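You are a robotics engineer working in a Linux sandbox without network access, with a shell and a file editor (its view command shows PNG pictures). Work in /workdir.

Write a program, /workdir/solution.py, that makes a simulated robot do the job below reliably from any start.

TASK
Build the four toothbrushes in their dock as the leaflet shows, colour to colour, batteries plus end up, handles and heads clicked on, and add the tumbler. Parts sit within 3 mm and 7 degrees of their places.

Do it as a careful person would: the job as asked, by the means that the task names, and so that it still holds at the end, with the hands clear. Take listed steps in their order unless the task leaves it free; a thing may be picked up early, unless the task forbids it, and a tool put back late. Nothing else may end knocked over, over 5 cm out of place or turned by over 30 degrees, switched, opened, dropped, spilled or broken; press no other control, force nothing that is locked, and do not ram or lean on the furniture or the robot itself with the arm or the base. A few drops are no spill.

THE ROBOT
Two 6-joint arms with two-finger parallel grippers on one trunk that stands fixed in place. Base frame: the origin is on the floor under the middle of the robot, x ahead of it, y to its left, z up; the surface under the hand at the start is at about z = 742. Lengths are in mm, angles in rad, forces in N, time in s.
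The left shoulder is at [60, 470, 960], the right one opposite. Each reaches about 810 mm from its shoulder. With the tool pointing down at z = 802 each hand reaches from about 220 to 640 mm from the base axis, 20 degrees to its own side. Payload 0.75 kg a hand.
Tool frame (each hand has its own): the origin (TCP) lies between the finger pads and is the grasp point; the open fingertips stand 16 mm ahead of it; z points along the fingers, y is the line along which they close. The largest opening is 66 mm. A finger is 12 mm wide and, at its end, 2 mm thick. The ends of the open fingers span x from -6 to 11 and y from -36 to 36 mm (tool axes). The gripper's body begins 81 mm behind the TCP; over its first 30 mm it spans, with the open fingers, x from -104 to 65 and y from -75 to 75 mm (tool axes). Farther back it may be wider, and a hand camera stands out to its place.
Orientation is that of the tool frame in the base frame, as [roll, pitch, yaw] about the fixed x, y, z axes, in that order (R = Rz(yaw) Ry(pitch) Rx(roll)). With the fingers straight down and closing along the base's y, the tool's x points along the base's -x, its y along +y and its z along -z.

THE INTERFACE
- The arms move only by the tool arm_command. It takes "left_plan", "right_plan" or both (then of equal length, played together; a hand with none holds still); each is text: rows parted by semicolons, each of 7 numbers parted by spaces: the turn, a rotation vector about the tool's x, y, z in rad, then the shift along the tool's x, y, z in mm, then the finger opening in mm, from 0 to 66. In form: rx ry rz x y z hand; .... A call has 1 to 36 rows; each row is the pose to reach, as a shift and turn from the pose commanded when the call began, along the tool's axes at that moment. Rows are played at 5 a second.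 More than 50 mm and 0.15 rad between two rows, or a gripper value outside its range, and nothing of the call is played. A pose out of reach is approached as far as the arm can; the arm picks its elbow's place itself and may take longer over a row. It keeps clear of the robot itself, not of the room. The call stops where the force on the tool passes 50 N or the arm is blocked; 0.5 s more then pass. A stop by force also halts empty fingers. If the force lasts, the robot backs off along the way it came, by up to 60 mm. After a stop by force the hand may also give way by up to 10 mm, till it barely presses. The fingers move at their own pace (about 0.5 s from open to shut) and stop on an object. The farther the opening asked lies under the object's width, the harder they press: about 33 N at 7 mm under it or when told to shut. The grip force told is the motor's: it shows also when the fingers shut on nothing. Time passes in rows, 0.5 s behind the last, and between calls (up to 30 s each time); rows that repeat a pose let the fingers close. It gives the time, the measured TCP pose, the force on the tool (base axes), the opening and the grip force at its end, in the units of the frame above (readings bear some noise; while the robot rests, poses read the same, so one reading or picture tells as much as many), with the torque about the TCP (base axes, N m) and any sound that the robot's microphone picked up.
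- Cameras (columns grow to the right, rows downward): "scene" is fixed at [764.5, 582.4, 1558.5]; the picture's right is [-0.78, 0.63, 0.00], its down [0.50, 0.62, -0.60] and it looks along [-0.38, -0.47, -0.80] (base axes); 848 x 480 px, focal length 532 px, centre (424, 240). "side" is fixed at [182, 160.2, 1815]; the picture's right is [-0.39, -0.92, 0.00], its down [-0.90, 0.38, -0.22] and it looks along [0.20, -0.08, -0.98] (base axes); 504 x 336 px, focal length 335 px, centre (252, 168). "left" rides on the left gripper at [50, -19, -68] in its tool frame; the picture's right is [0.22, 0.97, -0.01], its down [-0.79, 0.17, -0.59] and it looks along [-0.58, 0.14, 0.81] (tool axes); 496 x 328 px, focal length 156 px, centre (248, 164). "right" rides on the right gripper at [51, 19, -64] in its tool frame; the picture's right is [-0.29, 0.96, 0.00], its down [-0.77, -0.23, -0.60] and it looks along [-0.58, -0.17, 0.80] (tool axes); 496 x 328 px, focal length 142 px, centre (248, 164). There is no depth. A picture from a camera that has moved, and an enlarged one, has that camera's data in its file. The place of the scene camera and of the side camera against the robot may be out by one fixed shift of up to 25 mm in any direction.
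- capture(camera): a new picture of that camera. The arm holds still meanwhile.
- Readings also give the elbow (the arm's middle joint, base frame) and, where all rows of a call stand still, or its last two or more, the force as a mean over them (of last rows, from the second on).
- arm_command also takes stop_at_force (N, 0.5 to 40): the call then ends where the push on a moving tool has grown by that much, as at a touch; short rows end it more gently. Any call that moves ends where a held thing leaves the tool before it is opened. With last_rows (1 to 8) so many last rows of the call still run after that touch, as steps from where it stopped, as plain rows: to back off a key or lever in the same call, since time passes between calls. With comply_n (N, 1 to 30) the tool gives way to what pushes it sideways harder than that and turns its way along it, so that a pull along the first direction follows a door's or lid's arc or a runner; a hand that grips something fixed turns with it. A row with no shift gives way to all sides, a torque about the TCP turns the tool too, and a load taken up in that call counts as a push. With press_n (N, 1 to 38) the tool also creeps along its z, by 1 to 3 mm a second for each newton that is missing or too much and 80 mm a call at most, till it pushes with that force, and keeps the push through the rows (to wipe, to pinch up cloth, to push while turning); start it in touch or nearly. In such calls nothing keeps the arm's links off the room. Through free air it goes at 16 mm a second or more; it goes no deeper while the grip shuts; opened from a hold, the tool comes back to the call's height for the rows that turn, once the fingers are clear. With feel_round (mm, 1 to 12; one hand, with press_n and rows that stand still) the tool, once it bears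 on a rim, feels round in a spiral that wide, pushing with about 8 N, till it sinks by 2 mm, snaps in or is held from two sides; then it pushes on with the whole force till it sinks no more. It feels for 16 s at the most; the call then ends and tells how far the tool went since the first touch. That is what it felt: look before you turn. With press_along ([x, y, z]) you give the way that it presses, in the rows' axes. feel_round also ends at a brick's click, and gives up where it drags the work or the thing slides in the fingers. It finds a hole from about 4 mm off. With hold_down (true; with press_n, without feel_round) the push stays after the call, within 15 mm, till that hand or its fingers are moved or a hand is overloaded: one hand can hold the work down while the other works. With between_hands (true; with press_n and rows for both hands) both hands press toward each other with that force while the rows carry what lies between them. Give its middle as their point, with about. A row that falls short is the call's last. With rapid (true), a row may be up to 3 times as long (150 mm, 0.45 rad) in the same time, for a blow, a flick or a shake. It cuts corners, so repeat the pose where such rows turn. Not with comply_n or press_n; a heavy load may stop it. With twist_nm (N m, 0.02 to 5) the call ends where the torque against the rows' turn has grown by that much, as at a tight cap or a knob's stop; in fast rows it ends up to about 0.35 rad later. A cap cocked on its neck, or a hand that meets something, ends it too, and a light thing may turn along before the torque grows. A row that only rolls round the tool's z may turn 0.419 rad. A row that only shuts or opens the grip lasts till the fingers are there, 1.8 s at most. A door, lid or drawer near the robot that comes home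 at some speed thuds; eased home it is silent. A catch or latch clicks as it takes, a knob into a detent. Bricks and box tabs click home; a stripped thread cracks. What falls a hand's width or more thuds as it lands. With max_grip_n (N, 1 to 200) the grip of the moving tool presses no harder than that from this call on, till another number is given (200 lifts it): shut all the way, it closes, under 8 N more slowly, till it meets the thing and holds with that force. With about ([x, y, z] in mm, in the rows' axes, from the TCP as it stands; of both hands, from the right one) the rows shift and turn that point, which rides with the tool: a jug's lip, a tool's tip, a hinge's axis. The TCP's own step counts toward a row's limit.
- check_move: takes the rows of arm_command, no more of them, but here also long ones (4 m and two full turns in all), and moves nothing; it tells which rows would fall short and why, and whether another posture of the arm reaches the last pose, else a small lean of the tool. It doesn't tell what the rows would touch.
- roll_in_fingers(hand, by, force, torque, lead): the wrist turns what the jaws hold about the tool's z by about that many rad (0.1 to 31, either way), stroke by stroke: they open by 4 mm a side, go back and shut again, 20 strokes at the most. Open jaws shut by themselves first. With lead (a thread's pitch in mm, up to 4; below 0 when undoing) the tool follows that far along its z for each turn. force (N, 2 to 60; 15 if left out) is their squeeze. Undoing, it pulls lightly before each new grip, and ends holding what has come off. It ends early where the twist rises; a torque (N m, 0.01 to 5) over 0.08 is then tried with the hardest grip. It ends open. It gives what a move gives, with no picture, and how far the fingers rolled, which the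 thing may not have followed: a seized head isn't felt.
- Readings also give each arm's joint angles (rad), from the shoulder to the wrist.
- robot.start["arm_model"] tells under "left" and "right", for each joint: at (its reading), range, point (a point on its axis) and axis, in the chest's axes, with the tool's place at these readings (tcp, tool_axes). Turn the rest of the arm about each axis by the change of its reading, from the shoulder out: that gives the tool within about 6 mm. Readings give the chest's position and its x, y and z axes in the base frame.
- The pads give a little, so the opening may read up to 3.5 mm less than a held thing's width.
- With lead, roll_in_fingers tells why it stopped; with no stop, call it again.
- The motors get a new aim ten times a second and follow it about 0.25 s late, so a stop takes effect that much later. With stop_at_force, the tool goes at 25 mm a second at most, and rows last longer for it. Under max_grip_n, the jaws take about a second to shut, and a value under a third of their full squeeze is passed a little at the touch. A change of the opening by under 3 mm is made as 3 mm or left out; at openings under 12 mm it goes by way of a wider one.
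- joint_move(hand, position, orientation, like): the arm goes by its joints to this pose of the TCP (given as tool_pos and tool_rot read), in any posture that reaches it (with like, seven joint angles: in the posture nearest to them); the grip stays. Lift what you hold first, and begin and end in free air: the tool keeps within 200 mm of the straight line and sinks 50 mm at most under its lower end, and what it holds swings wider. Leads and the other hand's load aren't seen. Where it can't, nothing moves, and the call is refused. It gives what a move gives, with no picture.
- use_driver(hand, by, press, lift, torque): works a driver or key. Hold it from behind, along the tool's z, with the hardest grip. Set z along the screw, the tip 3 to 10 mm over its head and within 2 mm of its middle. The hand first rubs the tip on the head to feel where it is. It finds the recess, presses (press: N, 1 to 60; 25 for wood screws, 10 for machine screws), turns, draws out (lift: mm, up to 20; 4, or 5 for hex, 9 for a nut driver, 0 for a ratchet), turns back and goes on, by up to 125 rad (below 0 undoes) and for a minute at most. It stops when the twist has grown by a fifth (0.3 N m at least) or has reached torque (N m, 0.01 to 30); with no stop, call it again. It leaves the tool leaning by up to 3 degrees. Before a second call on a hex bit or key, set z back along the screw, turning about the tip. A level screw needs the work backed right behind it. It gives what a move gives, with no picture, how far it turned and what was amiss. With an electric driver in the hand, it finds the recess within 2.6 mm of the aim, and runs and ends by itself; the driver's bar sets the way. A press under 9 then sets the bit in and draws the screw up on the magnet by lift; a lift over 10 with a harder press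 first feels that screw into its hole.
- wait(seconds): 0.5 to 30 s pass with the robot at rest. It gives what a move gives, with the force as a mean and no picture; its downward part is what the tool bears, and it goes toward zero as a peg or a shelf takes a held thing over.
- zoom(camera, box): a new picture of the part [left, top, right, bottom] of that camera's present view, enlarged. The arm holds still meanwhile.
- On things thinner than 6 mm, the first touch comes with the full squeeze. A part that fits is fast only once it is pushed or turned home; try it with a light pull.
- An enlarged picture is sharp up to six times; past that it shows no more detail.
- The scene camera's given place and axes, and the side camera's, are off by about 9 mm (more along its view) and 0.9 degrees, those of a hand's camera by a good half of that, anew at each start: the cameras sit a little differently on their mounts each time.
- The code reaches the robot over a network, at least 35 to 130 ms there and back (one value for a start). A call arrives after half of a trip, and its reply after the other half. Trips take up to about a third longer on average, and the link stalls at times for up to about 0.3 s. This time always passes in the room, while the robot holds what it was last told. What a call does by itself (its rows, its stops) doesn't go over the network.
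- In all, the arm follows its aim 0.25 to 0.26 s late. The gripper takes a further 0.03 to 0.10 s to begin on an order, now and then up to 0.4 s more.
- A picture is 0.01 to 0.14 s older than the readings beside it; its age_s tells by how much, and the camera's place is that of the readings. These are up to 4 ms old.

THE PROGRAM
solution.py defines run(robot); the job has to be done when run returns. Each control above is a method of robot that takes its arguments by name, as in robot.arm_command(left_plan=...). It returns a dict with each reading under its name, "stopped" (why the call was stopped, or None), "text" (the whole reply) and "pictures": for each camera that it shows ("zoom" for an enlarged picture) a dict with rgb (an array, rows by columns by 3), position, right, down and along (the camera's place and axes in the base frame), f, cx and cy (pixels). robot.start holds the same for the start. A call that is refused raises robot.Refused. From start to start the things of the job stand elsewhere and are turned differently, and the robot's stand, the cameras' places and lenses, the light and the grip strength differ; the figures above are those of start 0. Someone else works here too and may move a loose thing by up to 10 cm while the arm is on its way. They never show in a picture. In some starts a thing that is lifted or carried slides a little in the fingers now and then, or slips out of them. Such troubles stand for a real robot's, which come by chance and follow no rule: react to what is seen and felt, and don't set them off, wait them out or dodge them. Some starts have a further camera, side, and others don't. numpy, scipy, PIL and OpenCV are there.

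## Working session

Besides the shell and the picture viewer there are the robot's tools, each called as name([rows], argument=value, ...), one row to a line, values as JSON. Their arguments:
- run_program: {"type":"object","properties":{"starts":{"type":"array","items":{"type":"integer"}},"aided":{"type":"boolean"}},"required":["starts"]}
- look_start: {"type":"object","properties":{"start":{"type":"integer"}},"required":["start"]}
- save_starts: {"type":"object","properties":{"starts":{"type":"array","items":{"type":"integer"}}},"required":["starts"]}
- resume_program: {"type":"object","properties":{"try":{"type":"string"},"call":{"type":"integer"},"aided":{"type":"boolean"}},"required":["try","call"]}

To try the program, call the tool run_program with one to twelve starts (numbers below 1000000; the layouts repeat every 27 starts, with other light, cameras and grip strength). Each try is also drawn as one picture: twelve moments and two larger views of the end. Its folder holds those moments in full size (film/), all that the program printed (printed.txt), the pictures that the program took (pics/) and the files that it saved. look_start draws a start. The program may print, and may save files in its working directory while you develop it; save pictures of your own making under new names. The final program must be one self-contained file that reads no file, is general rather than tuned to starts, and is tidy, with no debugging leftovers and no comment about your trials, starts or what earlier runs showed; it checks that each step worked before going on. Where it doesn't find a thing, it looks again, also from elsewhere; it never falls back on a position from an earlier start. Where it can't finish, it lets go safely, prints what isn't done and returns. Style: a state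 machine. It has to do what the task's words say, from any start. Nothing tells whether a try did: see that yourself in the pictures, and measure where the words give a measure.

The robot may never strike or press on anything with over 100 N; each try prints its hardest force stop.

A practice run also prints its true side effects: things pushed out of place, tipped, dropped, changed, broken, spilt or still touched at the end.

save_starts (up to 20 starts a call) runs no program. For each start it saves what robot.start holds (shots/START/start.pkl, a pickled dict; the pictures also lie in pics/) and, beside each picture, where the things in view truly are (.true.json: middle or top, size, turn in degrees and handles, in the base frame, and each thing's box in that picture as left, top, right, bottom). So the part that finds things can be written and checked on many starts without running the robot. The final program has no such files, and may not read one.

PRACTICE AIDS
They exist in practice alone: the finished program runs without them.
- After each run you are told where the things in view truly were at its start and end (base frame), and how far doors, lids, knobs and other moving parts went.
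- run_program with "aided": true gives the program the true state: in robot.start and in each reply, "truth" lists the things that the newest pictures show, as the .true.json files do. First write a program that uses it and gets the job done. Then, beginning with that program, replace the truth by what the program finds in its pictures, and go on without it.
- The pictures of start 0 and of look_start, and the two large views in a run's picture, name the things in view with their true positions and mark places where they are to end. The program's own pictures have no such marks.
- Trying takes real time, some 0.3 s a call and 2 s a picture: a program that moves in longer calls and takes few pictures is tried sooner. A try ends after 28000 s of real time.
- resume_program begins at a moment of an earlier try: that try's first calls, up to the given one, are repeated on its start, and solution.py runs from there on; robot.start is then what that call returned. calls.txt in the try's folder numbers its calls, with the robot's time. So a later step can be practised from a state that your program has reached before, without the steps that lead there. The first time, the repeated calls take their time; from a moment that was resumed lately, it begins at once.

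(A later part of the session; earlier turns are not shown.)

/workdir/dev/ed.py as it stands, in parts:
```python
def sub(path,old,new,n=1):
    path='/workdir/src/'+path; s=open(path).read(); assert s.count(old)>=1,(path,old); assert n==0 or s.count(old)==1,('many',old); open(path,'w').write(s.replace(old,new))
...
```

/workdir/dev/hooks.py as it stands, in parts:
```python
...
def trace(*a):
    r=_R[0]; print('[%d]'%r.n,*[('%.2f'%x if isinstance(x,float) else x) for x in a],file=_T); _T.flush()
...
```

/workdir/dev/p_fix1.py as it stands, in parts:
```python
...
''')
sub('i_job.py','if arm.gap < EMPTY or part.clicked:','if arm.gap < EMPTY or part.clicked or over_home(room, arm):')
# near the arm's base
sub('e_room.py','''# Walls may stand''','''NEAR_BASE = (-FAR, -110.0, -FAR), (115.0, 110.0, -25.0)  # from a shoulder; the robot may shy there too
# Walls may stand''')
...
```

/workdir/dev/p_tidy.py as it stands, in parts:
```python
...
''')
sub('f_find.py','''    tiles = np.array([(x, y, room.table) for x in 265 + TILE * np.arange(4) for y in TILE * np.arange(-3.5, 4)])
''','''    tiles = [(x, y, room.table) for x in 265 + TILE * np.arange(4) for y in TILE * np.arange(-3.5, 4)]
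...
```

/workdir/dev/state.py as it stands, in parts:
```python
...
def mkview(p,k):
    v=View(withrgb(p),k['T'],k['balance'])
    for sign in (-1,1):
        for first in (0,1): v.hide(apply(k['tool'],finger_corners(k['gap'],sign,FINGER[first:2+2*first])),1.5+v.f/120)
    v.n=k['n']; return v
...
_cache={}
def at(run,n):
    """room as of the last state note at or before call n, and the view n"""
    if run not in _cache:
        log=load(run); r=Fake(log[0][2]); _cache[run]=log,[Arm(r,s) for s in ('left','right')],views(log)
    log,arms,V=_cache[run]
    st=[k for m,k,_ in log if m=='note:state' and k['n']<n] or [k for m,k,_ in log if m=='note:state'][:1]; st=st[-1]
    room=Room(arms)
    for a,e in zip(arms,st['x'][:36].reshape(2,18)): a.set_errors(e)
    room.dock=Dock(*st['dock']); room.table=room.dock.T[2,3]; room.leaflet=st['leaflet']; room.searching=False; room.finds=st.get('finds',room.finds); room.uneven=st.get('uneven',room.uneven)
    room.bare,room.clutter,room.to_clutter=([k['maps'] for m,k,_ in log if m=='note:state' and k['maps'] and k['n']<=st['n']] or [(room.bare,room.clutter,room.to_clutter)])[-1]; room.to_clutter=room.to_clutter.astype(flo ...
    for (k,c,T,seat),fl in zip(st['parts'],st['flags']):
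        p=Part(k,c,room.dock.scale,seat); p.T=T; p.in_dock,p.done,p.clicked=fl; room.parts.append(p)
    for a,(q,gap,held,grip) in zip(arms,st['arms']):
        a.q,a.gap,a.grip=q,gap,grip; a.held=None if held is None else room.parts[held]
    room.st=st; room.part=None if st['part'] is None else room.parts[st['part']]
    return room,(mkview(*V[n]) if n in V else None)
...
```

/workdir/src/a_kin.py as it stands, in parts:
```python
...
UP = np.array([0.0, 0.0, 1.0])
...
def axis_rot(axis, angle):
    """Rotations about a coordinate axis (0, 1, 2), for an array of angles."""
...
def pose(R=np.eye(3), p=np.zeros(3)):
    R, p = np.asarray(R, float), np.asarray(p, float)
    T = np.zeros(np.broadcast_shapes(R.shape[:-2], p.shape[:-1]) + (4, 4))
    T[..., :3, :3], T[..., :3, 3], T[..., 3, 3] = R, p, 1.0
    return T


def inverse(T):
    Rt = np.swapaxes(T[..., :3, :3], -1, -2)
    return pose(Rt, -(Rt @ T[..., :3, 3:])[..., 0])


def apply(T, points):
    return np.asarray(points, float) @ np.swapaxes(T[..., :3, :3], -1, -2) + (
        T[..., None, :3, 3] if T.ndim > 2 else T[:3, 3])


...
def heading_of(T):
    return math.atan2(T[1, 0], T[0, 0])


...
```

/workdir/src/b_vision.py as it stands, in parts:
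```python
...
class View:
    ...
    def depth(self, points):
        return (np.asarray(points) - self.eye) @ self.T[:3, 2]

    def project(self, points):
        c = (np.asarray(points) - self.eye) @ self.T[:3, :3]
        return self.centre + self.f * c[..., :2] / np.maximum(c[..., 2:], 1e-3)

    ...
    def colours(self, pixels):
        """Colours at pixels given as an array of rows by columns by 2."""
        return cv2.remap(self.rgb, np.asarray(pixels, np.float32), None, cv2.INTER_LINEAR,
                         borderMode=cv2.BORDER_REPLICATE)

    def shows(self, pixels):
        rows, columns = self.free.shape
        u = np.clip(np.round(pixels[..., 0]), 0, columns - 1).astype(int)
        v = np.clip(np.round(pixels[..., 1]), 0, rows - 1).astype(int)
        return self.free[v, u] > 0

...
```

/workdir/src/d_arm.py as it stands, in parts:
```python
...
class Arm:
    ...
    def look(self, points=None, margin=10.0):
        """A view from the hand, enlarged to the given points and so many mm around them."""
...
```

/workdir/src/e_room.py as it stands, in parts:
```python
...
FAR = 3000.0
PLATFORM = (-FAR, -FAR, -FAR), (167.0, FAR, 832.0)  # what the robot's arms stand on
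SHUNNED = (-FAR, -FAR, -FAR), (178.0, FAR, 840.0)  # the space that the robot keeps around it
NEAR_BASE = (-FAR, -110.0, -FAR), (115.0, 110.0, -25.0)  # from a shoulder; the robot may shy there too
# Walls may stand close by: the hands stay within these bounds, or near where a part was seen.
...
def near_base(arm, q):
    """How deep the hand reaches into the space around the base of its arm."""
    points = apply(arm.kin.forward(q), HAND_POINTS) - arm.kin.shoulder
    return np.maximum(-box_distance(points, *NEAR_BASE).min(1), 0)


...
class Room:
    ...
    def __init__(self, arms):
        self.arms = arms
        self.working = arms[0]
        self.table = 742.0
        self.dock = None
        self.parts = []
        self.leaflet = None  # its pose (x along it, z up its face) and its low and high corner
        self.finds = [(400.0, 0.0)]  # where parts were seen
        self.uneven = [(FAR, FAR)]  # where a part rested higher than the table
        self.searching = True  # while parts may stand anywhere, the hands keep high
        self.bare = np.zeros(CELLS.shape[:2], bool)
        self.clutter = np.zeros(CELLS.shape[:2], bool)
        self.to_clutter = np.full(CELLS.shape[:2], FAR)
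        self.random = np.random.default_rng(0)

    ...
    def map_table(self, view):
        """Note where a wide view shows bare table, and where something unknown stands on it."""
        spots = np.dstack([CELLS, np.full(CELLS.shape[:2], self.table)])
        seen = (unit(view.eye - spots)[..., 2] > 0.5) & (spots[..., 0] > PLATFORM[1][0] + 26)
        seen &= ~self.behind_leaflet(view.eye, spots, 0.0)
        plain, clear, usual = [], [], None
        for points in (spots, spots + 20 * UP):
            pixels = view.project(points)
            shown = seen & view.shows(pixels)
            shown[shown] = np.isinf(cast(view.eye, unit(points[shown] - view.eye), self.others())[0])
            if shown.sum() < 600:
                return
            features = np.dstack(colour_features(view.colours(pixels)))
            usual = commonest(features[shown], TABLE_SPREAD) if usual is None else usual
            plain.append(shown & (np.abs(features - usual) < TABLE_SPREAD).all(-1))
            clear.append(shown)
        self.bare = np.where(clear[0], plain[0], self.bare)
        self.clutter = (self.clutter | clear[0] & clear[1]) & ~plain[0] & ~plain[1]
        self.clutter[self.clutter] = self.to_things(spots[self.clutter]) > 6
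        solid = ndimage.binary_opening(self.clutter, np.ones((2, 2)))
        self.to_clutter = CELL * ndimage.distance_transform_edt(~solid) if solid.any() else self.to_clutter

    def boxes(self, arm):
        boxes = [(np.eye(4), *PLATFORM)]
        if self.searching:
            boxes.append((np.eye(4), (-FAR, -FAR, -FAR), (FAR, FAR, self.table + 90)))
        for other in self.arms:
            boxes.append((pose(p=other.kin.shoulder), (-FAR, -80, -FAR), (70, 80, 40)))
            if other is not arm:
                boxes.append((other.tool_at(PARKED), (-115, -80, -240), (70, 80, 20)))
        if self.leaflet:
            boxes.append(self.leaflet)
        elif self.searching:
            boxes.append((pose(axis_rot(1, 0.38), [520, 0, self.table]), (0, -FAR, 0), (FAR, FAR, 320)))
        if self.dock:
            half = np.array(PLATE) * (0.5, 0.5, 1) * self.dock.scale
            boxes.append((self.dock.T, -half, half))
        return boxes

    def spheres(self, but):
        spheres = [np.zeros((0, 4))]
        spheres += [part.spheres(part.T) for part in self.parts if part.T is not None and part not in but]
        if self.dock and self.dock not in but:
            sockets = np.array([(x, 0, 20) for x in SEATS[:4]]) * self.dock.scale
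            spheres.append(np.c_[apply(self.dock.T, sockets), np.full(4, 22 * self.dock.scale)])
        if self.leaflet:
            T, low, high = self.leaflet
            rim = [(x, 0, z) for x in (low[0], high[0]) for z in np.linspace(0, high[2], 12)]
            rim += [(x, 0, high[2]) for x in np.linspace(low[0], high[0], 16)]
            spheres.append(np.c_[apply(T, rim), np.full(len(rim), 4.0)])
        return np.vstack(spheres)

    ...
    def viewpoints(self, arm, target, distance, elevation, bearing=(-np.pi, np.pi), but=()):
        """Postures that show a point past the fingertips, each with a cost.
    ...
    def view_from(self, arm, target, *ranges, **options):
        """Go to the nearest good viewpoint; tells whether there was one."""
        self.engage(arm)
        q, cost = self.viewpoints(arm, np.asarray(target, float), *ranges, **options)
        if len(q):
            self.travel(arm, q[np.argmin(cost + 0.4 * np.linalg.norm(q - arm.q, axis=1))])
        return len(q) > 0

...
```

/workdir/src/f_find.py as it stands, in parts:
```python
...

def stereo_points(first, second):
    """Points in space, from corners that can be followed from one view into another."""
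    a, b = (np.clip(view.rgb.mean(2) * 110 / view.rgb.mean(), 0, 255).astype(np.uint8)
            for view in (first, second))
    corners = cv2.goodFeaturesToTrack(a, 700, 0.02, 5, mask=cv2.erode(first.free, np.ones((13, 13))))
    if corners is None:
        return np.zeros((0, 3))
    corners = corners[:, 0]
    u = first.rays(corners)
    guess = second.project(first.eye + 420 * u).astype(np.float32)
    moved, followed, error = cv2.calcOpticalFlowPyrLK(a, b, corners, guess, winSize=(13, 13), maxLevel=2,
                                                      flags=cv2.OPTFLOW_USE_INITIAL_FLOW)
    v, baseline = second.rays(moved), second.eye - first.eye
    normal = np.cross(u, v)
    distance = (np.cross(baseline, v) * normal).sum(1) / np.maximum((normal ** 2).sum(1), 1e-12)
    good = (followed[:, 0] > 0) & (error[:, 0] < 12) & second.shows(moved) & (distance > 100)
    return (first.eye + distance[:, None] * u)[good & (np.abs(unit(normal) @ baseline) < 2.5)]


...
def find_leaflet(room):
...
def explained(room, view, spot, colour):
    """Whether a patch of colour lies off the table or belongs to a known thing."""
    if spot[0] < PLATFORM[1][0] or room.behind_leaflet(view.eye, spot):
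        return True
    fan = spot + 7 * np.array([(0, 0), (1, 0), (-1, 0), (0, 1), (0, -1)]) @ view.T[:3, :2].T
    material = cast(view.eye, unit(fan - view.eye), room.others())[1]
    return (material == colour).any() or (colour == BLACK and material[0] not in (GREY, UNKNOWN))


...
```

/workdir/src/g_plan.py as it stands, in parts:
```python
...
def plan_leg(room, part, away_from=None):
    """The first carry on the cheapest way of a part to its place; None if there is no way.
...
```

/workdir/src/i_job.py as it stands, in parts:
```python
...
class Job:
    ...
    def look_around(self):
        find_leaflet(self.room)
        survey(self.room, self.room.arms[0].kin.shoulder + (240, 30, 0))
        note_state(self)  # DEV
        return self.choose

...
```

View /workdir/v/a.png

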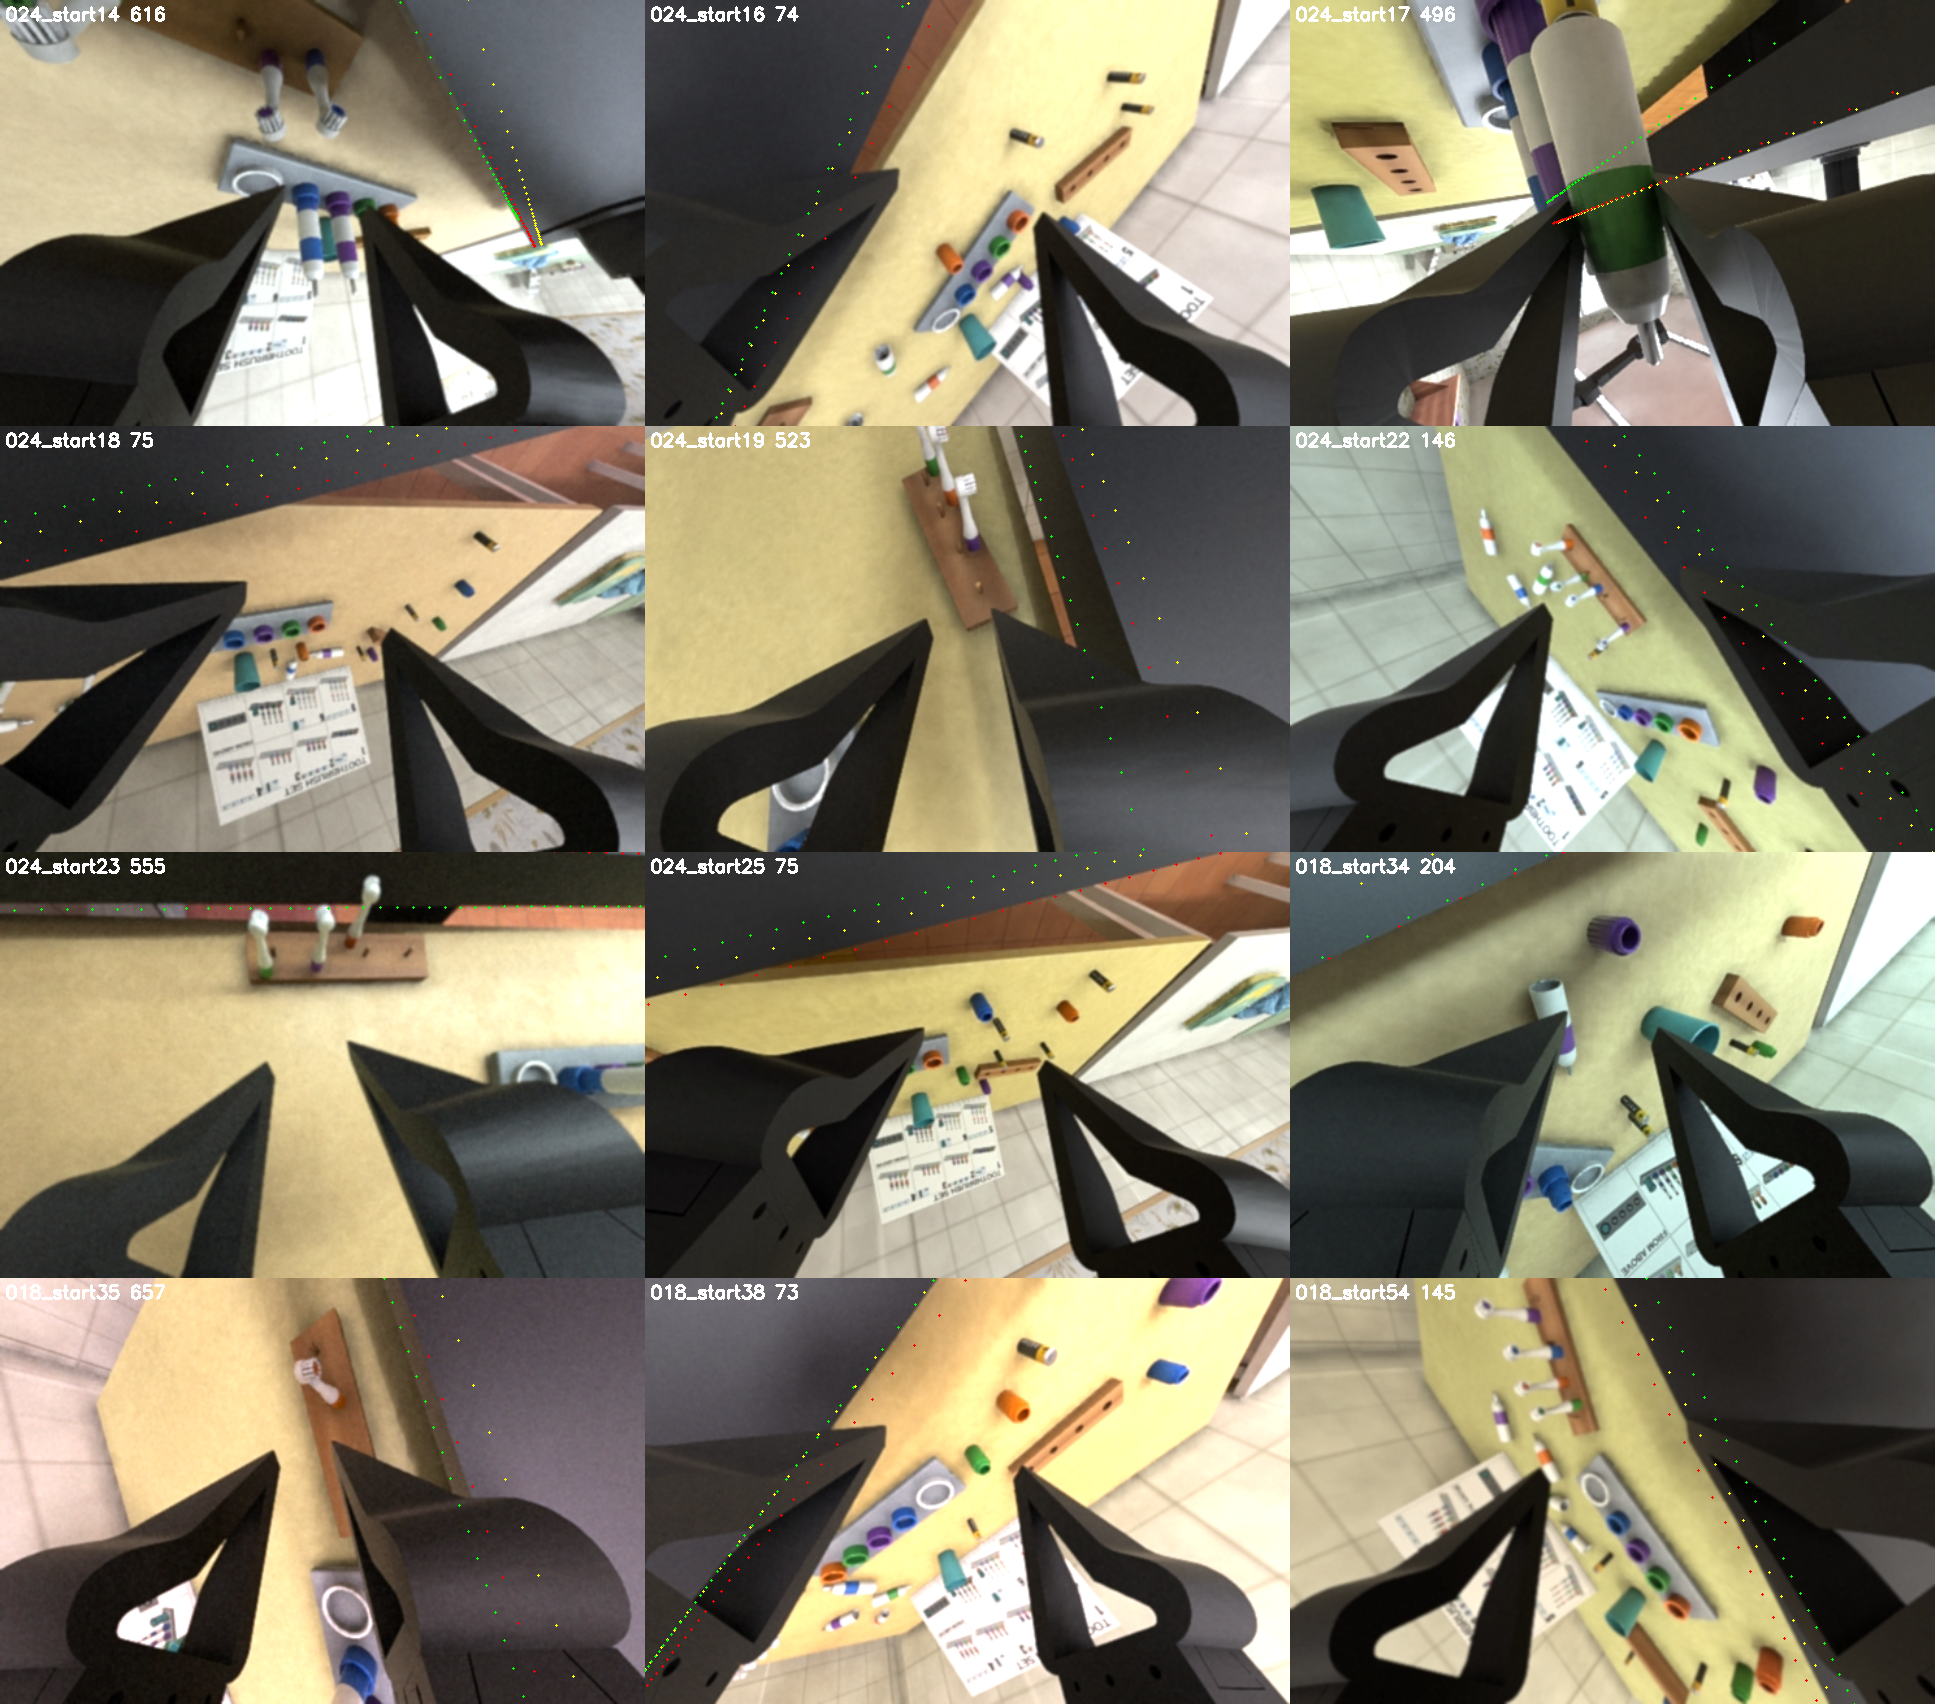

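```bash
cd /workdir/dev && cat common.py; cat hooks.py; sed -n 1,356p ../src/b_vision.py
```

```text
import sys,glob,pickle,json,os
sys.path.insert(0,'/workdir/src'); sys.path.insert(0,'/workdir')
import numpy as np, cv2
np.set_printoptions(precision=2,suppress=True,linewidth=200)
from plot import *
def load(run):
    d=glob.glob(f'/workdir/runs/{run}')[0]
    log=pickle.load(open(d+'/log.pkl','rb'))
    files=sorted([f for f in glob.glob(d+'/pics/*.png') if not os.path.basename(f).startswith('000_')],key=lambda f:int(os.path.basename(f).split('_')[0]))
    i=0
    for n,k,r in log:
        for c,p in r.get('pictures',{}).items():
            if n=='start': p['file']=f'{d}/pics/000_{c}.png'
            elif 'saved' in p: p['file']=d+'/'+p['saved']
            else:
                p['file']=files[i] if i<len(files) else None; i+=1
    return log
def withrgb(p):
    return dict(p,rgb=cv2.imread(p['file'])[:,:,::-1].copy())
def draw_fit(fit,up=1,k=0):
    e=fit.edges[k]; im=np.clip(e.view.rgb[:,:,::-1],0,255).astype('u1').copy()
    im[e.view.free==0]=im[e.view.free==0]//2+np.array([60,0,0],'u1')
    im=cv2.resize(im,None,fx=up,fy=up,interpolation=cv2.INTER_CUBIC)
    P=e.view.project(e.points@fit.T[:3,:3].T+fit.T[:3,3])
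    for p,g in zip(P,fit.inliers()[k]): cv2.circle(im,tuple(int(x) for x in np.round(((p+.5)*up-.5)*16)),16,(0,255,255) if g else (0,0,255),-1,cv2.LINE_AA,4)
    cv2.putText(im,'%.2f %d'%(fit.share,fit.count),(5,15),0,.5,(255,255,255))
    return im

np.set_printoptions(precision=2,suppress=True,linewidth=220,legacy='1.25')
_T=open('trace.txt','w'); _R=[None]
def trace(*a):
    r=_R[0]; print('[%d]'%r.n,*[('%.2f'%x if isinstance(x,float) else x) for x in a],file=_T); _T.flush()
_look=Arm.look
def _look2(self,*a,**k):
    v=_look(self,*a,**k); self.robot.note('view',T=v.T,tool=self.tool,gap=self.gap,balance=self.balance,side=self.side,n=self.robot.n); v.n=self.robot.n; return v
Arm.look=_look2
_run=globals().get('run')
def run(robot):
    robot=Logged(robot); _R[0]=robot; t=time.process_time()
    try: (globals().get('main') or _run)(robot)
    except Exception: traceback.print_exc(); trace(traceback.format_exc())
    trace('cpu',time.process_time()-t); robot.save()

def note_state(job,maps=True):
    room=job.room; a=room.arms
    _R[0].note('state',x=np.concatenate([np.r_[m.offsets,twist_between(np.eye(4),m.base),twist_between(np.eye(4),m.tip)] for m in a]),dock=(room.dock.colours,room.dock.scale,room.dock.T),leaflet=room.leaflet,parts=[(p.kind,p.colour,p.T,p.seat) for p in room.parts],flags=[(p.in_dock,p.done,p.clicked) for p in room.parts],mounts=[m.mount for m in a],finds=list(room.finds),uneven=list(room.uneven),maps=maps and (room.bare.copy(),room.clutter.copy(),room.to_clutter.astype('f2')),n=_R[0].n,arms=[(m.q,m.gap,m.held and room.parts.index(m.held),m.grip) for m in a],leg=job.leg and (a.index(job.leg.arm),tuple(job.leg.grip),job.leg.stop),part=job.part and room.parts.index(job.part))
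def true_offset(room,part):
    L=[t for n,k,x in _R[0].log[::-1][:5] for t in x.get('truth',[])]; D=[t for t in L if 'dock' in t['name']]
    P=[t for t in L if t['name'].endswith(part.kind) and (part.colour>3 or COLOUR_NAMES[part.colour] in t['name'])]
    if not D or not P: return ''
    T=pose(axis_rot(2,np.radians(D[0]['yaw'])),[*D[0]['centre'][:2],D[0]['foot_top_z'][0]])@part.home
    return min([np.r_[apply(inverse(T),[*t['centre'][:2],t['foot_top_z'][0]]),t['tilt'],t['yaw']-D[0]['yaw']].round(1) for t in P],key=lambda o:abs(o[:2]).sum())
def _noting(name):
    f=getattr(Job,name)
    def g(self):
        if self.room.parts: note_state(self)
        return f(self)
    g.__name__=name; setattr(Job,name,g)
for _n in ('take','seat','verify','recover','search','stop_over','adjust','locate','finish'): _noting(_n)
_J=[None]; _init=Job.__init__
def _init2(self,robot): _J[0]=self; _init(self,robot)
Job.__init__=_init2
def _probing(name):
    f=globals()[name]
    def g(room,arm,*a,**k):
        if room.parts and not room.searching:
            note_state(_J[0],False); _R[0].note('probe',fn=name,side=room.arms.index(arm),a=[('part',room.parts.index(x)) if isinstance(x,Part) else x for x in a],k=k,n=_R[0].n)
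        return f(room,arm,*a,**k)
    globals()[name]=g
for _n in ('look_closely','fit_in_hand','see_place','see_dock'): _probing(_n)
from a_kin import *  # DEV


# ----------------------------------------------------------------------------
# Pictures, solids and fitting solids to the edges in pictures
# ----------------------------------------------------------------------------

ORANGE, GREEN, PURPLE, BLUE, TEAL, YELLOW, WHITE, BLACK, GREY, UNKNOWN, OWN = range(11)
PALE = (WHITE, GREY, UNKNOWN)
COLOUR_NAMES = ("orange", "green", "purple", "blue")
HUES = np.radians([-48.0, -130.0, 54.0, 128.0, 186.0, -74.0])  # in the (ln R/G, ln B/G) plane


def colour_features(rgb):
    """ln R/G, ln B/G and ln of the brightness."""
    ln = np.log(rgb + 10.0)
    return ln[..., 0] - ln[..., 1], ln[..., 2] - ln[..., 1], ln.mean(-1)


def affinity(rgb, material):
    """The higher, the more a colour is like the material."""
    a, b, light = colour_features(rgb)
    hue = HUES[np.minimum(material, YELLOW)]
    c, s = np.cos(hue), np.sin(hue)
    tinted = a * c + b * s - 0.8 * np.abs(b * c - a * s)
    plain = 0.7 * light * ((material == WHITE) * 1.0 - (material == BLACK)) - np.hypot(a, b)
    return np.where(material <= YELLOW, tinted, np.where(material == UNKNOWN, 0.0, plain))


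def white_balance(picture):
    """Channel gains that make the palest pixels of a picture neutral."""
    rgb = np.asarray(picture["rgb"], float).reshape(-1, 3)
    white = rgb[rgb.min(1) >= np.percentile(rgb.min(1), 99)].mean(0) + 1.0
    return np.clip(white[1] / white, 0.8, 1.25)


def camera_pose(picture):
    u, _, vt = np.linalg.svd(np.c_[picture["right"], picture["down"], picture["along"]])
    return pose(u @ vt, picture["position"])


class View:
    """A picture, the pose of its camera and the pixels that the fingers leave free."""

    def __init__(self, picture, T=None, balance=(1.0, 1.0, 1.0)):
        self.rgb = cv2.GaussianBlur(np.asarray(picture["rgb"], np.float32), (0, 0), 0.7)
        self.rgb *= np.asarray(balance, np.float32)
        self.f = float(picture["f"])
        self.centre = np.array([picture["cx"], picture["cy"]]) - 0.5
        self.T = camera_pose(picture) if T is None else T
        self.free = np.zeros(self.rgb.shape[:2], np.uint8)
        self.free[3:-3, 3:-3] = 1

    @property
    def eye(self):
        return self.T[:3, 3]

    def depth(self, points):
        return (np.asarray(points) - self.eye) @ self.T[:3, 2]

    def project(self, points):
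        c = (np.asarray(points) - self.eye) @ self.T[:3, :3]
        return self.centre + self.f * c[..., :2] / np.maximum(c[..., 2:], 1e-3)

    def rays(self, pixels):
        xy = (np.asarray(pixels, float) - self.centre) / self.f
        return unit(np.concatenate([xy, np.ones_like(xy[..., :1])], -1) @ self.T[:3, :3].T)

    def at_height(self, pixels, z):
        d = self.rays(pixels)
        return self.eye + d * ((z - self.eye[2]) / np.minimum(d[..., 2], -1e-3))[..., None]

    def colours(self, pixels):
        """Colours at pixels given as an array of rows by columns by 2."""
        return cv2.remap(self.rgb, np.asarray(pixels, np.float32), None, cv2.INTER_LINEAR,
                         borderMode=cv2.BORDER_REPLICATE)

    def shows(self, pixels):
        rows, columns = self.free.shape
        u = np.clip(np.round(pixels[..., 0]), 0, columns - 1).astype(int)
        v = np.clip(np.round(pixels[..., 1]), 0, rows - 1).astype(int)
        return self.free[v, u] > 0

    def hide(self, points, margin):
        """Mark the convex hull of some points as not to be used."""
        points = points[self.depth(points) > 2.0]
        if len(points) > 2:
            hull = cv2.convexHull(np.clip(self.project(points), -2e4, 2e4).round().astype(np.int32))
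            cv2.fillConvexPoly(self.free, hull, 0)
            cv2.polylines(self.free, [hull], True, 0, max(1, int(2 * margin)))


class Lathe:
    """A solid of revolution about z.

    Each row is a corner of the profile: radius, height, whether it shows as a line,
    and the material and shade of the face that leads on to the next corner.
    """

    def __init__(self, rows, scale):
        rows = np.array(rows, float)
        self.r, self.z = rows[:, 0] * scale, rows[:, 1] * scale
        self.sharp = rows[:, 2] > 0
        self.material, self.shade = rows[:-1, 3].astype(int), rows[:-1, 4]
        self.dr, self.dz = np.diff(self.r), np.diff(self.z)
        self.length = np.hypot(self.dr, self.dz)
        self.nr, self.nz = self.dz / self.length, -self.dr / self.length
        self.offset = self.nr * self.r[:-1] + self.nz * self.z[:-1]
        self.middle = np.array([0, 0, (self.z.min() + self.z.max()) / 2])
        self.reach = float(np.hypot(self.r, self.z - self.middle[2]).max())

    def hit(self, eye, rays):
        """Distance along each ray to the solid, and the face met."""
        d = rays[:, None, :]
        k0, k1, n2 = self.offset - self.nz * eye[2], -self.nz * d[..., 2], self.nr ** 2
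        flat = d[..., 0] ** 2 + d[..., 1] ** 2
        cross, out = eye[0] * d[..., 0] + eye[1] * d[..., 1], eye[0] ** 2 + eye[1] ** 2
        a, b, c = n2 * flat - k1 ** 2, n2 * cross - k0 * k1, n2 * out - k0 ** 2
        root = np.sqrt(np.maximum(b * b - a * c, 0))
        t = np.stack([-b - root, -b + root]) / np.where(np.abs(a) < 1e-12, 1e-12, a)
        r = np.sqrt(np.maximum(out + t * (2 * cross + t * flat), 0)) - self.r[:-1]
        z = eye[2] + t * d[..., 2] - self.z[:-1]
        along = (r * self.dr + z * self.dz) / self.length ** 2
        on = (np.abs(r * self.nr + z * self.nz) < 1e-3) & (along >= 0) & (along <= 1) & (t > 1)
        t = np.where(on, t, np.inf).min(0)
        return t.min(1), t.argmin(1)

    def outline(self, eye, step):
        """Points on the lines that the solid shows from there, their directions and labels."""
        points, tangents, labels = [], [], []
        out, bearing = math.hypot(eye[0], eye[1]), math.atan2(eye[1], eye[0])
        for i in np.flatnonzero(self.r > 0.5):
            angle = np.linspace(0, 2 * np.pi, int(np.clip(6.3 * self.r[i] / step, 10, 48)), False)
            if not self.sharp[i]:
                faces = [max(i - 1, 0), min(i, len(self.dr) - 1)]
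                facing = (self.nr[faces, None] * out * np.cos(angle - bearing)
                          + (self.nz[faces] * eye[2] - self.offset[faces])[:, None])
                angle = angle[facing[0] * facing[1] < 0]
            c, s = np.cos(angle), np.sin(angle)
            points.append(np.c_[self.r[i] * c, self.r[i] * s, np.full_like(c, self.z[i])])
            tangents.append(np.c_[-s, c, 0 * c])
            labels.append(np.full_like(c, i))
        for i in np.flatnonzero(self.length > step):
            grazing = (self.offset[i] - self.nz[i] * eye[2]) / (self.nr[i] * out + 1e-9)
            if abs(grazing) < 1 and self.nr[i] > 0:
                count = int(min(self.length[i] / step, 14))
                u = (np.arange(count) + 0.5) / count
                r, z = self.r[i] + u * self.dr[i], self.z[i] + u * self.dz[i]
                for angle in (bearing - math.acos(grazing), bearing + math.acos(grazing)):
                    c, s = math.cos(angle), math.sin(angle)
                    points.append(np.c_[r * c, r * s, z])
                    tangents.append(np.tile(unit([self.dr[i] * c, self.dr[i] * s, self.dz[i]]),
                                            (count, 1)))
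                    labels.append(i + u)
        return np.vstack(points), np.vstack(tangents), np.concatenate(labels)


class Convex:
    """The convex hull of some corners; only its edges above a given z are used as lines."""

    def __init__(self, corners, material, lowest):
        hull = ConvexHull(corners)
        self.planes = hull.equations
        self.material = np.full(len(self.planes), material)
        self.shade = np.zeros(len(self.planes))
        self.middle = corners.mean(0)
        self.reach = float(np.linalg.norm(corners - self.middle, axis=1).max())
        self.lines = []
        for i, neighbours in enumerate(hull.neighbors):
            for k, j in enumerate(neighbours):
                ends = corners[np.delete(hull.simplices[i], k)]
                if i < j and ends[:, 2].mean() > lowest:
                    self.lines.append((i, j, *ends))

    def hit(self, eye, rays):
        closing = rays @ self.planes[:, :3].T + 1e-12
        t = -(self.planes @ np.r_[eye, 1]) / closing
        enter = np.where(closing < 0, t, -np.inf)
        near, far = enter.max(1), np.where(closing > 0, t, np.inf).min(1)
        return np.where((near < far) & (near > 1), near, np.inf), enter.argmax(1)

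    def outline(self, eye, step):
        facing = self.planes @ np.r_[eye, 1]
        points, tangents = [np.zeros((0, 3))], [np.zeros((0, 3))]
        for i, j, a, b in self.lines:
            count = int(min(np.linalg.norm(b - a) / step, 30))
            if facing[i] * facing[j] < 0 and count:
                points.append(a + np.outer((np.arange(count) + 0.5) / count, b - a))
                tangents.append(np.tile(unit(b - a), (count, 1)))
        points = np.vstack(points)
        return points, np.vstack(tangents), np.zeros(len(points))


def placed(model, T):
    """A model is a list of (solid, pose, own colour); this gives it at another pose."""
    return [(solid, T @ L, colour) for solid, L, colour in model]


def cast(eye, rays, model):
    """Distance, material, shade and index of the first solid along each ray."""
    distance, material = np.full(len(rays), np.inf), np.full(len(rays), UNKNOWN)
    shade, index = np.zeros(len(rays)), np.full(len(rays), -1)
    for k, (solid, T, colour) in enumerate(model):
        local_eye, local = (eye - T[:3, 3]) @ T[:3, :3], rays @ T[:3, :3]
        to_middle = solid.middle - local_eye
        near = np.flatnonzero(to_middle @ to_middle - (local @ to_middle) ** 2 < solid.reach ** 2)
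        if len(near):
            t, face = solid.hit(local_eye, local[near])
            first = t < distance[near]
            near, face = near[first], face[first]
            distance[near], shade[near], index[near] = t[first], solid.shade[face], k
            material[near] = np.where(solid.material[face] == OWN, colour, solid.material[face])
    return distance, material, shade, index


class Edges:
    """The edge points of a model that one view can see, with what lies on either side."""

    def __init__(self, view, model, T, others=(), spacing=4.0):
        self.view = view
        solids = placed(model, T)
        found = []
        for k, (solid, S, _) in enumerate(solids):
            eye = (view.eye - S[:3, 3]) @ S[:3, :3]
            step = spacing * max(view.depth(apply(S, solid.middle)), 30.0) / view.f
            points, tangents, labels = solid.outline(eye, step)
            found.append(np.c_[apply(S, points), tangents @ S[:3, :3].T, labels, 0 * labels + k])
        found = np.vstack(found)
        found = found[(view.depth(found[:, :3]) > 10) & view.shows(view.project(found[:, :3]))]
        points, owner = found[:, :3], found[:, 7].astype(int)
        pixels = view.project(points)
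        normal = unit(view.project(points + 0.01 * found[:, 3:6]) - pixels) @ [[0, 1], [-1, 0]]
        probes = pixels + np.array([-2.2, -0.3, 0.3, 2.2])[:, None, None] * normal
        distance, material, shade, index = (a.reshape(4, -1) for a in cast(
            view.eye, view.rays(probes.reshape(-1, 2)), solids + list(others)))
        own = np.linalg.norm(points - view.eye, axis=1)
        slack = 1.0 + own / view.f
        seen = distance[1:3].max(0) > own - slack
        seen &= ~((distance < own - 4 * slack) & (index != owner)).any(0)
        steady = (material[0] == material[1]) & (material[2] == material[3])
        crease = (shade[1] != shade[2]) & (shade[0] == shade[1]) & (shade[2] == shade[3])
        keep = seen & steady & ((material[1] != material[2]) | crease)
        self.points = apply(inverse(T), points[keep])
        self.pixels_per_mm = view.f / np.median(view.depth(points[keep])) if keep.any() else 1.0
        self.grain = float(np.clip(self.pixels_per_mm / 2.4, 1, 2.5))  # how exact the model is, in pixels
        self.normal, self.owner, self.label = normal[keep], owner[keep], found[keep, 6]
        self.before, self.after = material[1, keep, None], material[2, keep, None]
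        self.brighter = np.sign(shade[2] - shade[1])[keep, None] * (self.before == self.after)
        # In the shade, a white thing may be darker than what lies behind it.
        self.either_way = np.isin(self.before, PALE) & np.isin(self.after, PALE) & (self.before != self.after)

    def quality(self, before, after):
        """How well the colours on both sides suit each edge, from 0 to 1."""
        gain = (affinity(before, self.before) - affinity(after, self.before)
                + affinity(after, self.after) - affinity(before, self.after)
                + self.brighter * np.log((after.sum(-1) + 30) / (before.sum(-1) + 30)))
        step = np.linalg.norm(after - before, axis=-1)
        gain = np.maximum(gain + 0.02, 0)
        return step / (step + 14.0) * np.maximum(gain / (gain + 0.12), 0.45 * self.either_way)

    def best_shift(self, T, reach):
        """The shift in the picture, up to `reach` pixels, that suits the edges best, and how well."""
        pixels = self.view.project(apply(T, self.points))[:, None]
        shift, step = np.zeros(2), max(reach / 7.0, 1.5)
        for count in (int(math.ceil(reach / step)), 2):
            span = np.arange(-count, count + 1) * step
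            grid = shift + np.stack(np.meshgrid(span, span), -1).reshape(-1, 2)
            across = self.normal[:, None] * (1.5 + 0.6 * step)
            score = self.quality(self.view.colours(pixels + grid - across),
                                 self.view.colours(pixels + grid + across))
            score = np.where(self.view.shows(pixels + grid), score, 0.2).mean(0)
            shift = grid[np.argmax(score * (1 - 0.1 * (grid ** 2).sum(1) / reach ** 2))]
            step /= 2.5
        return shift, float(score.max())

    def match(self, T, reach, shift=0.0):
        """For each edge point the pixel of the picture's edge across it, and its quality."""
        pixels = self.view.project(apply(T, self.points)) + shift
        t = np.arange(-2 * int(reach) - 6, 2 * int(reach) + 7) * 0.5
        line = pixels[:, None] + t[None, :, None] * self.normal[:, None]
        beside = (self.normal @ [[0, 1], [-1, 0]])[:, None]
        rgb = sum(self.view.colours(line + k * beside) for k in (-1, 0, 1)) / 3
        slope = np.linalg.norm(rgb[:, 6:-2] - rgb[:, 2:-6], axis=-1)
        quality = self.quality(rgb[:, :-8], rgb[:, 8:]) * slope / (slope + 4.0)
        quality *= self.view.shows(line[:, 4:-4])
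        peak = (slope[:, 1:-1] >= slope[:, :-2]) & (slope[:, 1:-1] > slope[:, 2:])
        quality, t = quality[:, 1:-1] * peak, t[5:-5]
        best = np.argmax(quality * np.exp(-0.7 * (t / reach) ** 2), 1)
        rows = np.arange(len(best))
        left, top, right = (slope[rows, best + k] for k in range(3))
        fine = np.clip(0.25 * (right - left) / np.maximum(2 * top - left - right, 1e-6), -0.3, 0.3)
        return pixels + (t[best] + fine)[:, None] * self.normal, quality[rows, best]

    def residuals(self, T, targets):
        """Pixels from the model's edges to the targets, and their change with a twist of T."""
        view = self.view
        M = inverse(view.T) @ T
        c = apply(M, self.points)
        xy = c[:, :2] / c[:, 2:]
        across = (np.c_[self.normal, -(self.normal * xy).sum(1)] * view.f / c[:, 2:]) @ M[:3, :3]
        return (((targets - view.centre - view.f * xy) * self.normal).sum(1),
                np.c_[across, np.cross(self.points, across)])


def spread(shift, turn, axes=np.eye(3), about=np.zeros(3)):
    """Information matrix of a pose that is known to so many mm and degrees.

    The figures hold along and about the given axes, at a point of the model.
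    """
    sigma = np.r_[np.broadcast_to(shift, 3), np.radians(np.broadcast_to(turn, 3))]
    A = np.zeros((6, 6))
    A[:3, :3] = A[3:, 3:] = axes.T
    A[:3, 3:] = axes.T @ np.cross(about, np.eye(3))
    A /= sigma[:, None]
    return A.T @ A


class Fit:
    """The pose of a model, fitted to its edges in one or more views.

    `share` tells which part of the expected edges was found where the model puts them.
    """

    def __init__(self, views, model, guess, prior, others=(), search=6.0):
        self.T, self.information, self.share, self.count = guess, prior, 0.0, 0
        self.guess, self.prior = guess, prior
        self.edges, self.matches = [], []
        for stage, (reach, width) in enumerate(((7, 3.0), (5, 1.5), (3, 0.8), (2, 0.5), (2, 0.5))):
            if stage in (0, 2):
                edges = [Edges(v, model, self.T, others, 4.0 if stage else 7.0) for v in views]
                self.edges = [e for e in edges if len(e.points) >= 6]
                if not self.edges:
                    return
            self.matches = []
            for e in self.edges:
                span = search * e.pixels_per_mm
                shift = e.best_shift(self.T, span)[0] if stage == 0 and span > 3 else 0.0
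                self.matches.append(e.match(self.T, reach * e.grain, shift))
            for w in (30.0, 8.0, width, width) if stage == 0 else (2 * width, width, width):
                self.improve(w)
        good = np.concatenate(self.inliers())
        self.share, self.count = float(good.mean()), int(good.sum())

    def inliers(self):
        return [(np.abs(e.residuals(self.T, targets)[0]) < 1.2 * e.grain) & (quality > 0.1)
                for e, (targets, quality) in zip(self.edges, self.matches)]

    def improve(self, width):
        H, g = self.prior.copy(), self.prior @ twist_between(self.T, self.guess)
        for e, (targets, quality) in zip(self.edges, self.matches):
            r, J = e.residuals(self.T, targets)
            w = quality / ((1 + (r / width / e.grain) ** 2 / 2) * min(width + 0.3, 2.5) * e.grain) ** 2
            H += J.T @ (w[:, None] * J)
            g += J.T @ (w * r)
        step = np.linalg.solve(H, g)
        self.T, self.information = self.T @ twist(step), H
```

```bash
cd /workdir/dev && cat > an82.py <<'EOF'
from state import *
import state
for d in sorted(glob.glob('/workdir/runs/024*')+glob.glob('/workdir/runs/021*')+glob.glob('/workdir/runs/018*')):
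    run=d.split('/')[-1]; room,_=at(run,100); log,arms,V=state._cache[run]
    tr=log[0][2].get('truth'); D=[t for t in tr if 'dock' in t['name']][0]
    e=room.dock.T[:3,3]-[*D['centre'][:2],D['foot_top_z'][0]]; yaw=(np.degrees(heading_of(room.dock.T))-D['yaw']+180)%360-180
    out=[]
    for n,(p,k) in V.items():
        eye=k['T'][:3,3]
        if p['f']>200 or n<60 or not 90<eye[0]<185: continue
        v=mkview(p,k); xs=np.arange(150,206); ys=np.arange(-370,371,6)
        P=np.array([[(x,y,830+e[2]) for x in xs] for y in ys],float); px=v.project(P); ok=v.shows(px).all(1)&(np.linalg.norm(P[:,0]-eye,axis=1)<330)&(v.depth(P[:,0])>30)
        if ok.sum()<8: continue
        rgb=np.median(v.colours(px[ok]),0); st=np.linalg.norm(rgb[2:]-rgb[:-2],axis=1); y=ys[ok].mean()
        x=xs[1+st.argmax()]; out.append('y%d:%d->%d'%(y,x,x-e[0]+np.radians(yaw)*(y-room.dock.T[1,3])))
    print(run,e.round(1),round(yaw,2),out[:6]); state._cache.clear()
EOF
python an82.py
```

```text
018_start34 [ 1.1 -2.  -0.6] -0.31 []
018_start35 [ 2.5  0.9 -0.3] -0.28 ['y-28:181->178', 'y-173:182->180', 'y-187:181->179']
018_start38 [-4.5  6.2 -0.4] 0.81 ['y200:169->176', 'y44:173->178']
018_start54 [-6.4  2.   0.4] -0.47 ['y-187:172->179']
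018_start55 [-4.7 -1.8  2.7] -0.36 ['y38:174->178']
018_start56 [-0.2 -6.7 -0.9] -0.2 ['y301:181->180', 'y-98:176->176']
018_start57 [-4.1  0.9  0.1] 0.17 ['y53:175->178']
018_start58 [ 1.7 -0.6  1.6] -0.8 ['y-43:181->178', 'y-307:178->179', 'y-328:179->180']
018_start59 [ 0.6 -0.9 -1.1] -0.65 []
018_start60 [5.6 1.6 0.5] 0.37 ['y-19:185->179']
018_start61 [-1.3 -1.3 -0.1] -0.11 ['y182:177->177', 'y-7:177->178', 'y-229:177->178']
018_start62 [ 4.1  0.9 -1.2] -0.21 ['y35:182->177', 'y-163:184->180', 'y-196:183->179']
021_start14 [ 3.3 -0.2 -2.7] -0.01 ['y193:181->177']
021_start16 [-3.   1.5 -1.5] -0.31 ['y179:191->193', 'y59:184->186']
021_start17 [-2.5 -0.7 -0.3] -0.53 ['y230:177->176', 'y75:177->178']
021_start18 [ 6.1 -1.2  2.2] 0.14 ['y140:184->178', 'y-91:184->177']
021_start22 [12.7  0.3 -0.5] 1.01 []
021_start25 [-3.   0.2 -1.9] 0.19 ['y-22:194->197']
024_start14 [ 3.7 -0.3 -2. ] -0.03 ['y161:195->191', 'y40:190->186']
024_start16 [-3.   1.1 -1. ] -0.33 ['y179:191->193', 'y59:183->185']
024_start17 [-1.9 -1.5  0.3] -0.6 ['y230:178->176', 'y75:178->178']
024_start18 [ 5.7 -1.   3.5] 0.25 ['y-22:184->178']
024_start19 [ 5.8  3.3 -0.2] 0.39 ['y200:183->178']
024_start22 [12.6  0.4 -0.6] 0.88 ['y320:189->180', 'y86:192->180', 'y-175:193->177']
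024_start23 [ 0.  -0.3 -1.2] -0.65 ['y107:179->178']
024_start25 [-2.5 -0.8 -1.8] 0.06 ['y-19:195->197']
```

```bash
cd /workdir/dev && cp -r ../src ../v/src_024 && cat > p_fix3.py <<'EOF'
from ed import *
sub('e_room.py', """PLATFORM = (-FAR, -FAR, -FAR), (167.0, FAR, 832.0)  # what the robot's arms stand on
SHUNNED = (-FAR, -FAR, -FAR), (178.0, FAR, 840.0)  # the space that the robot keeps around it
""", """PLATFORM_EDGE = np.array([180.0, 0.0, 830.0])  # the middle of the front edge of what the arms stand on
PLATFORM = (-FAR, -605.0, -FAR), (2.0, 605.0, 4.0)  # from there, with a margin
SHUNNED = (-FAR, -605.0, -FAR), (178.0, 605.0, 840.0)  # where the robot itself refuses to go
""")
sub('e_room.py', """        self.dock = None
        self.parts = []
""", """        self.platform = pose(p=PLATFORM_EDGE + (10, 0, 0))  # on the safe side until it has been seen
        self.dock = None
        self.parts = []
""")
sub('e_room.py', "(spots[..., 0] > PLATFORM[1][0] + 26)", "(spots[..., 0] > self.platform[0, 3] + 14)")
sub('e_room.py', "boxes = [(np.eye(4), *PLATFORM)]", "boxes = [(self.platform, *PLATFORM)]")
sub('e_room.py', """        spheres = [np.zeros((0, 4))]
        spheres += [part.spheres""", """        x, side, top = PLATFORM[1]
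        rim = [(x, np.clip(y, -side, side), top - max(abs(y) - side, 0)) for y in range(-665, 666, 10)]
        spheres = [np.c_[apply(self.platform, rim), np.zeros(len(rim))]]
        spheres += [part.spheres""")
sub('f_find.py', "if spot[0] < PLATFORM[1][0] or", "if spot[0] < room.platform[0, 3] - 14 or")
sub('f_find.py', """def stereo_points(""", '''def find_platform(room):
    """See from above where the platform ends, which is where its even colour first changes."""
    ends = []
    for arm in room.arms[::-1]:
        spot = PLATFORM_EDGE + (0, 0.5 * arm.kin.shoulder[1], 0)
        if not room.view_from(arm, spot, (150, 220), (66, 78), (-0.7, 0.7)):
            return
        points = spot + [[(x, y, 0) for x in range(-22, 23)] for y in range(-48, 49, 4)]
        view = arm.look(points.reshape(-1, 3))
        rgb = np.median(view.colours(view.project(points)), axis=0)
        steps = np.linalg.norm(rgb[2:] - rgb[:-2], axis=1)
        trace("platform", steps.round())  # DEV
        if steps.max() < 6:
            return
        ends.append(points.mean(0)[2 + np.argmax(steps >= 6)])
    across = np.cross(ends[1] - ends[0], UP)
    room.platform = pose(axis_rot(2, math.atan2(across[1], across[0])), np.mean(ends, 0))
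    trace("platform", ends)  # DEV


def stereo_points(''')
sub('i_job.py', """        find_leaflet(self.room)
""", """        find_platform(self.room)
        find_leaflet(self.room)
""")
EOF
python p_fix3.py; sed -i "s/leaflet=room.leaflet,parts/leaflet=room.leaflet,platform=room.platform,parts/" hooks.py; sed -i "s/room.finds=st.get('finds',room.finds);/room.finds=st.get('finds',room.finds); room.platform=st.get('platform',pose(p=PLATFORM_EDGE));/" state.py
cat > an83.py <<'EOF'
from state import *
import time
g_plan.trace=print
room,_=at('024_start14',223); room.searching=True; L=room.leaflet; room.leaflet=None
for arm in room.arms:
  for k in (.4,.5,.6,.7):
    spot = PLATFORM_EDGE + (0, k * arm.kin.shoulder[1], 0)
    q,c=room.viewpoints(arm,spot,(150,220),(66,78),(-.7,.7)); print(k,len(q),np.sort(c)[:3], near_base(arm,q)[np.argsort(c)[:10]], (near_base(arm,q)>0).mean())
room.searching=False; room.leaflet=L
room.platform=pose(p=(182.5,0,830)); t=time.time(); leg=plan_leg(room,room.part); print(time.time()-t); print((room.part.T@inverse(leg.grip.pose)))
t=time.time(); [room.spheres([]) for _ in range(100)]; print((time.time()-t)*10,'ms')
EOF
python an83.py
```

```text
0.4 232 [0.01 0.01 0.01] [0. 0. 0. 0. 0. 0. 0. 0. 0. 0.] 0.0
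0.5 211 [0.01 0.01 0.01] [0. 0. 0. 0. 0. 0. 0. 0. 0. 0.] 0.0
0.6 169 [0.01 0.01 0.01] [0. 0. 0. 0. 0. 0. 0. 0. 0. 0.] 0.0
0.7 96 [0.01 0.01 0.01] [0. 0. 0. 0. 0. 0. 0. 0. 0. 0.] 0.0
0.4 244 [0. 0. 0.] [0. 0. 0. 0. 0. 0. 0. 0. 0. 0.] 0.0
0.5 214 [0. 0. 0.] [0. 0. 0. 0. 0. 0. 0. 0. 0. 0.] 0.0
0.6 167 [0. 0. 0.] [0. 0. 0. 0. 0. 0. 0. 0. 0. 0.] 0.0
0.7 100 [0. 0. 0.] [0. 0. 0. 0. 0. 0. 0. 0. 0. 0.] 0.0
plan orange barrel end 0 side 0 grip (0, 36) lateral -0.0077251996763007865 cost 4.361832841635412 3.376515040655665 direct 4.361832841635412
0.5578217506408691
[[  0.16   0.98  -0.12 189.92]
 [  0.79  -0.2   -0.57 616.89]
 [ -0.59  -0.01  -0.81 775.4 ]
 [  0.     0.     0.     1.  ]]
0.5697154998779297 ms
```

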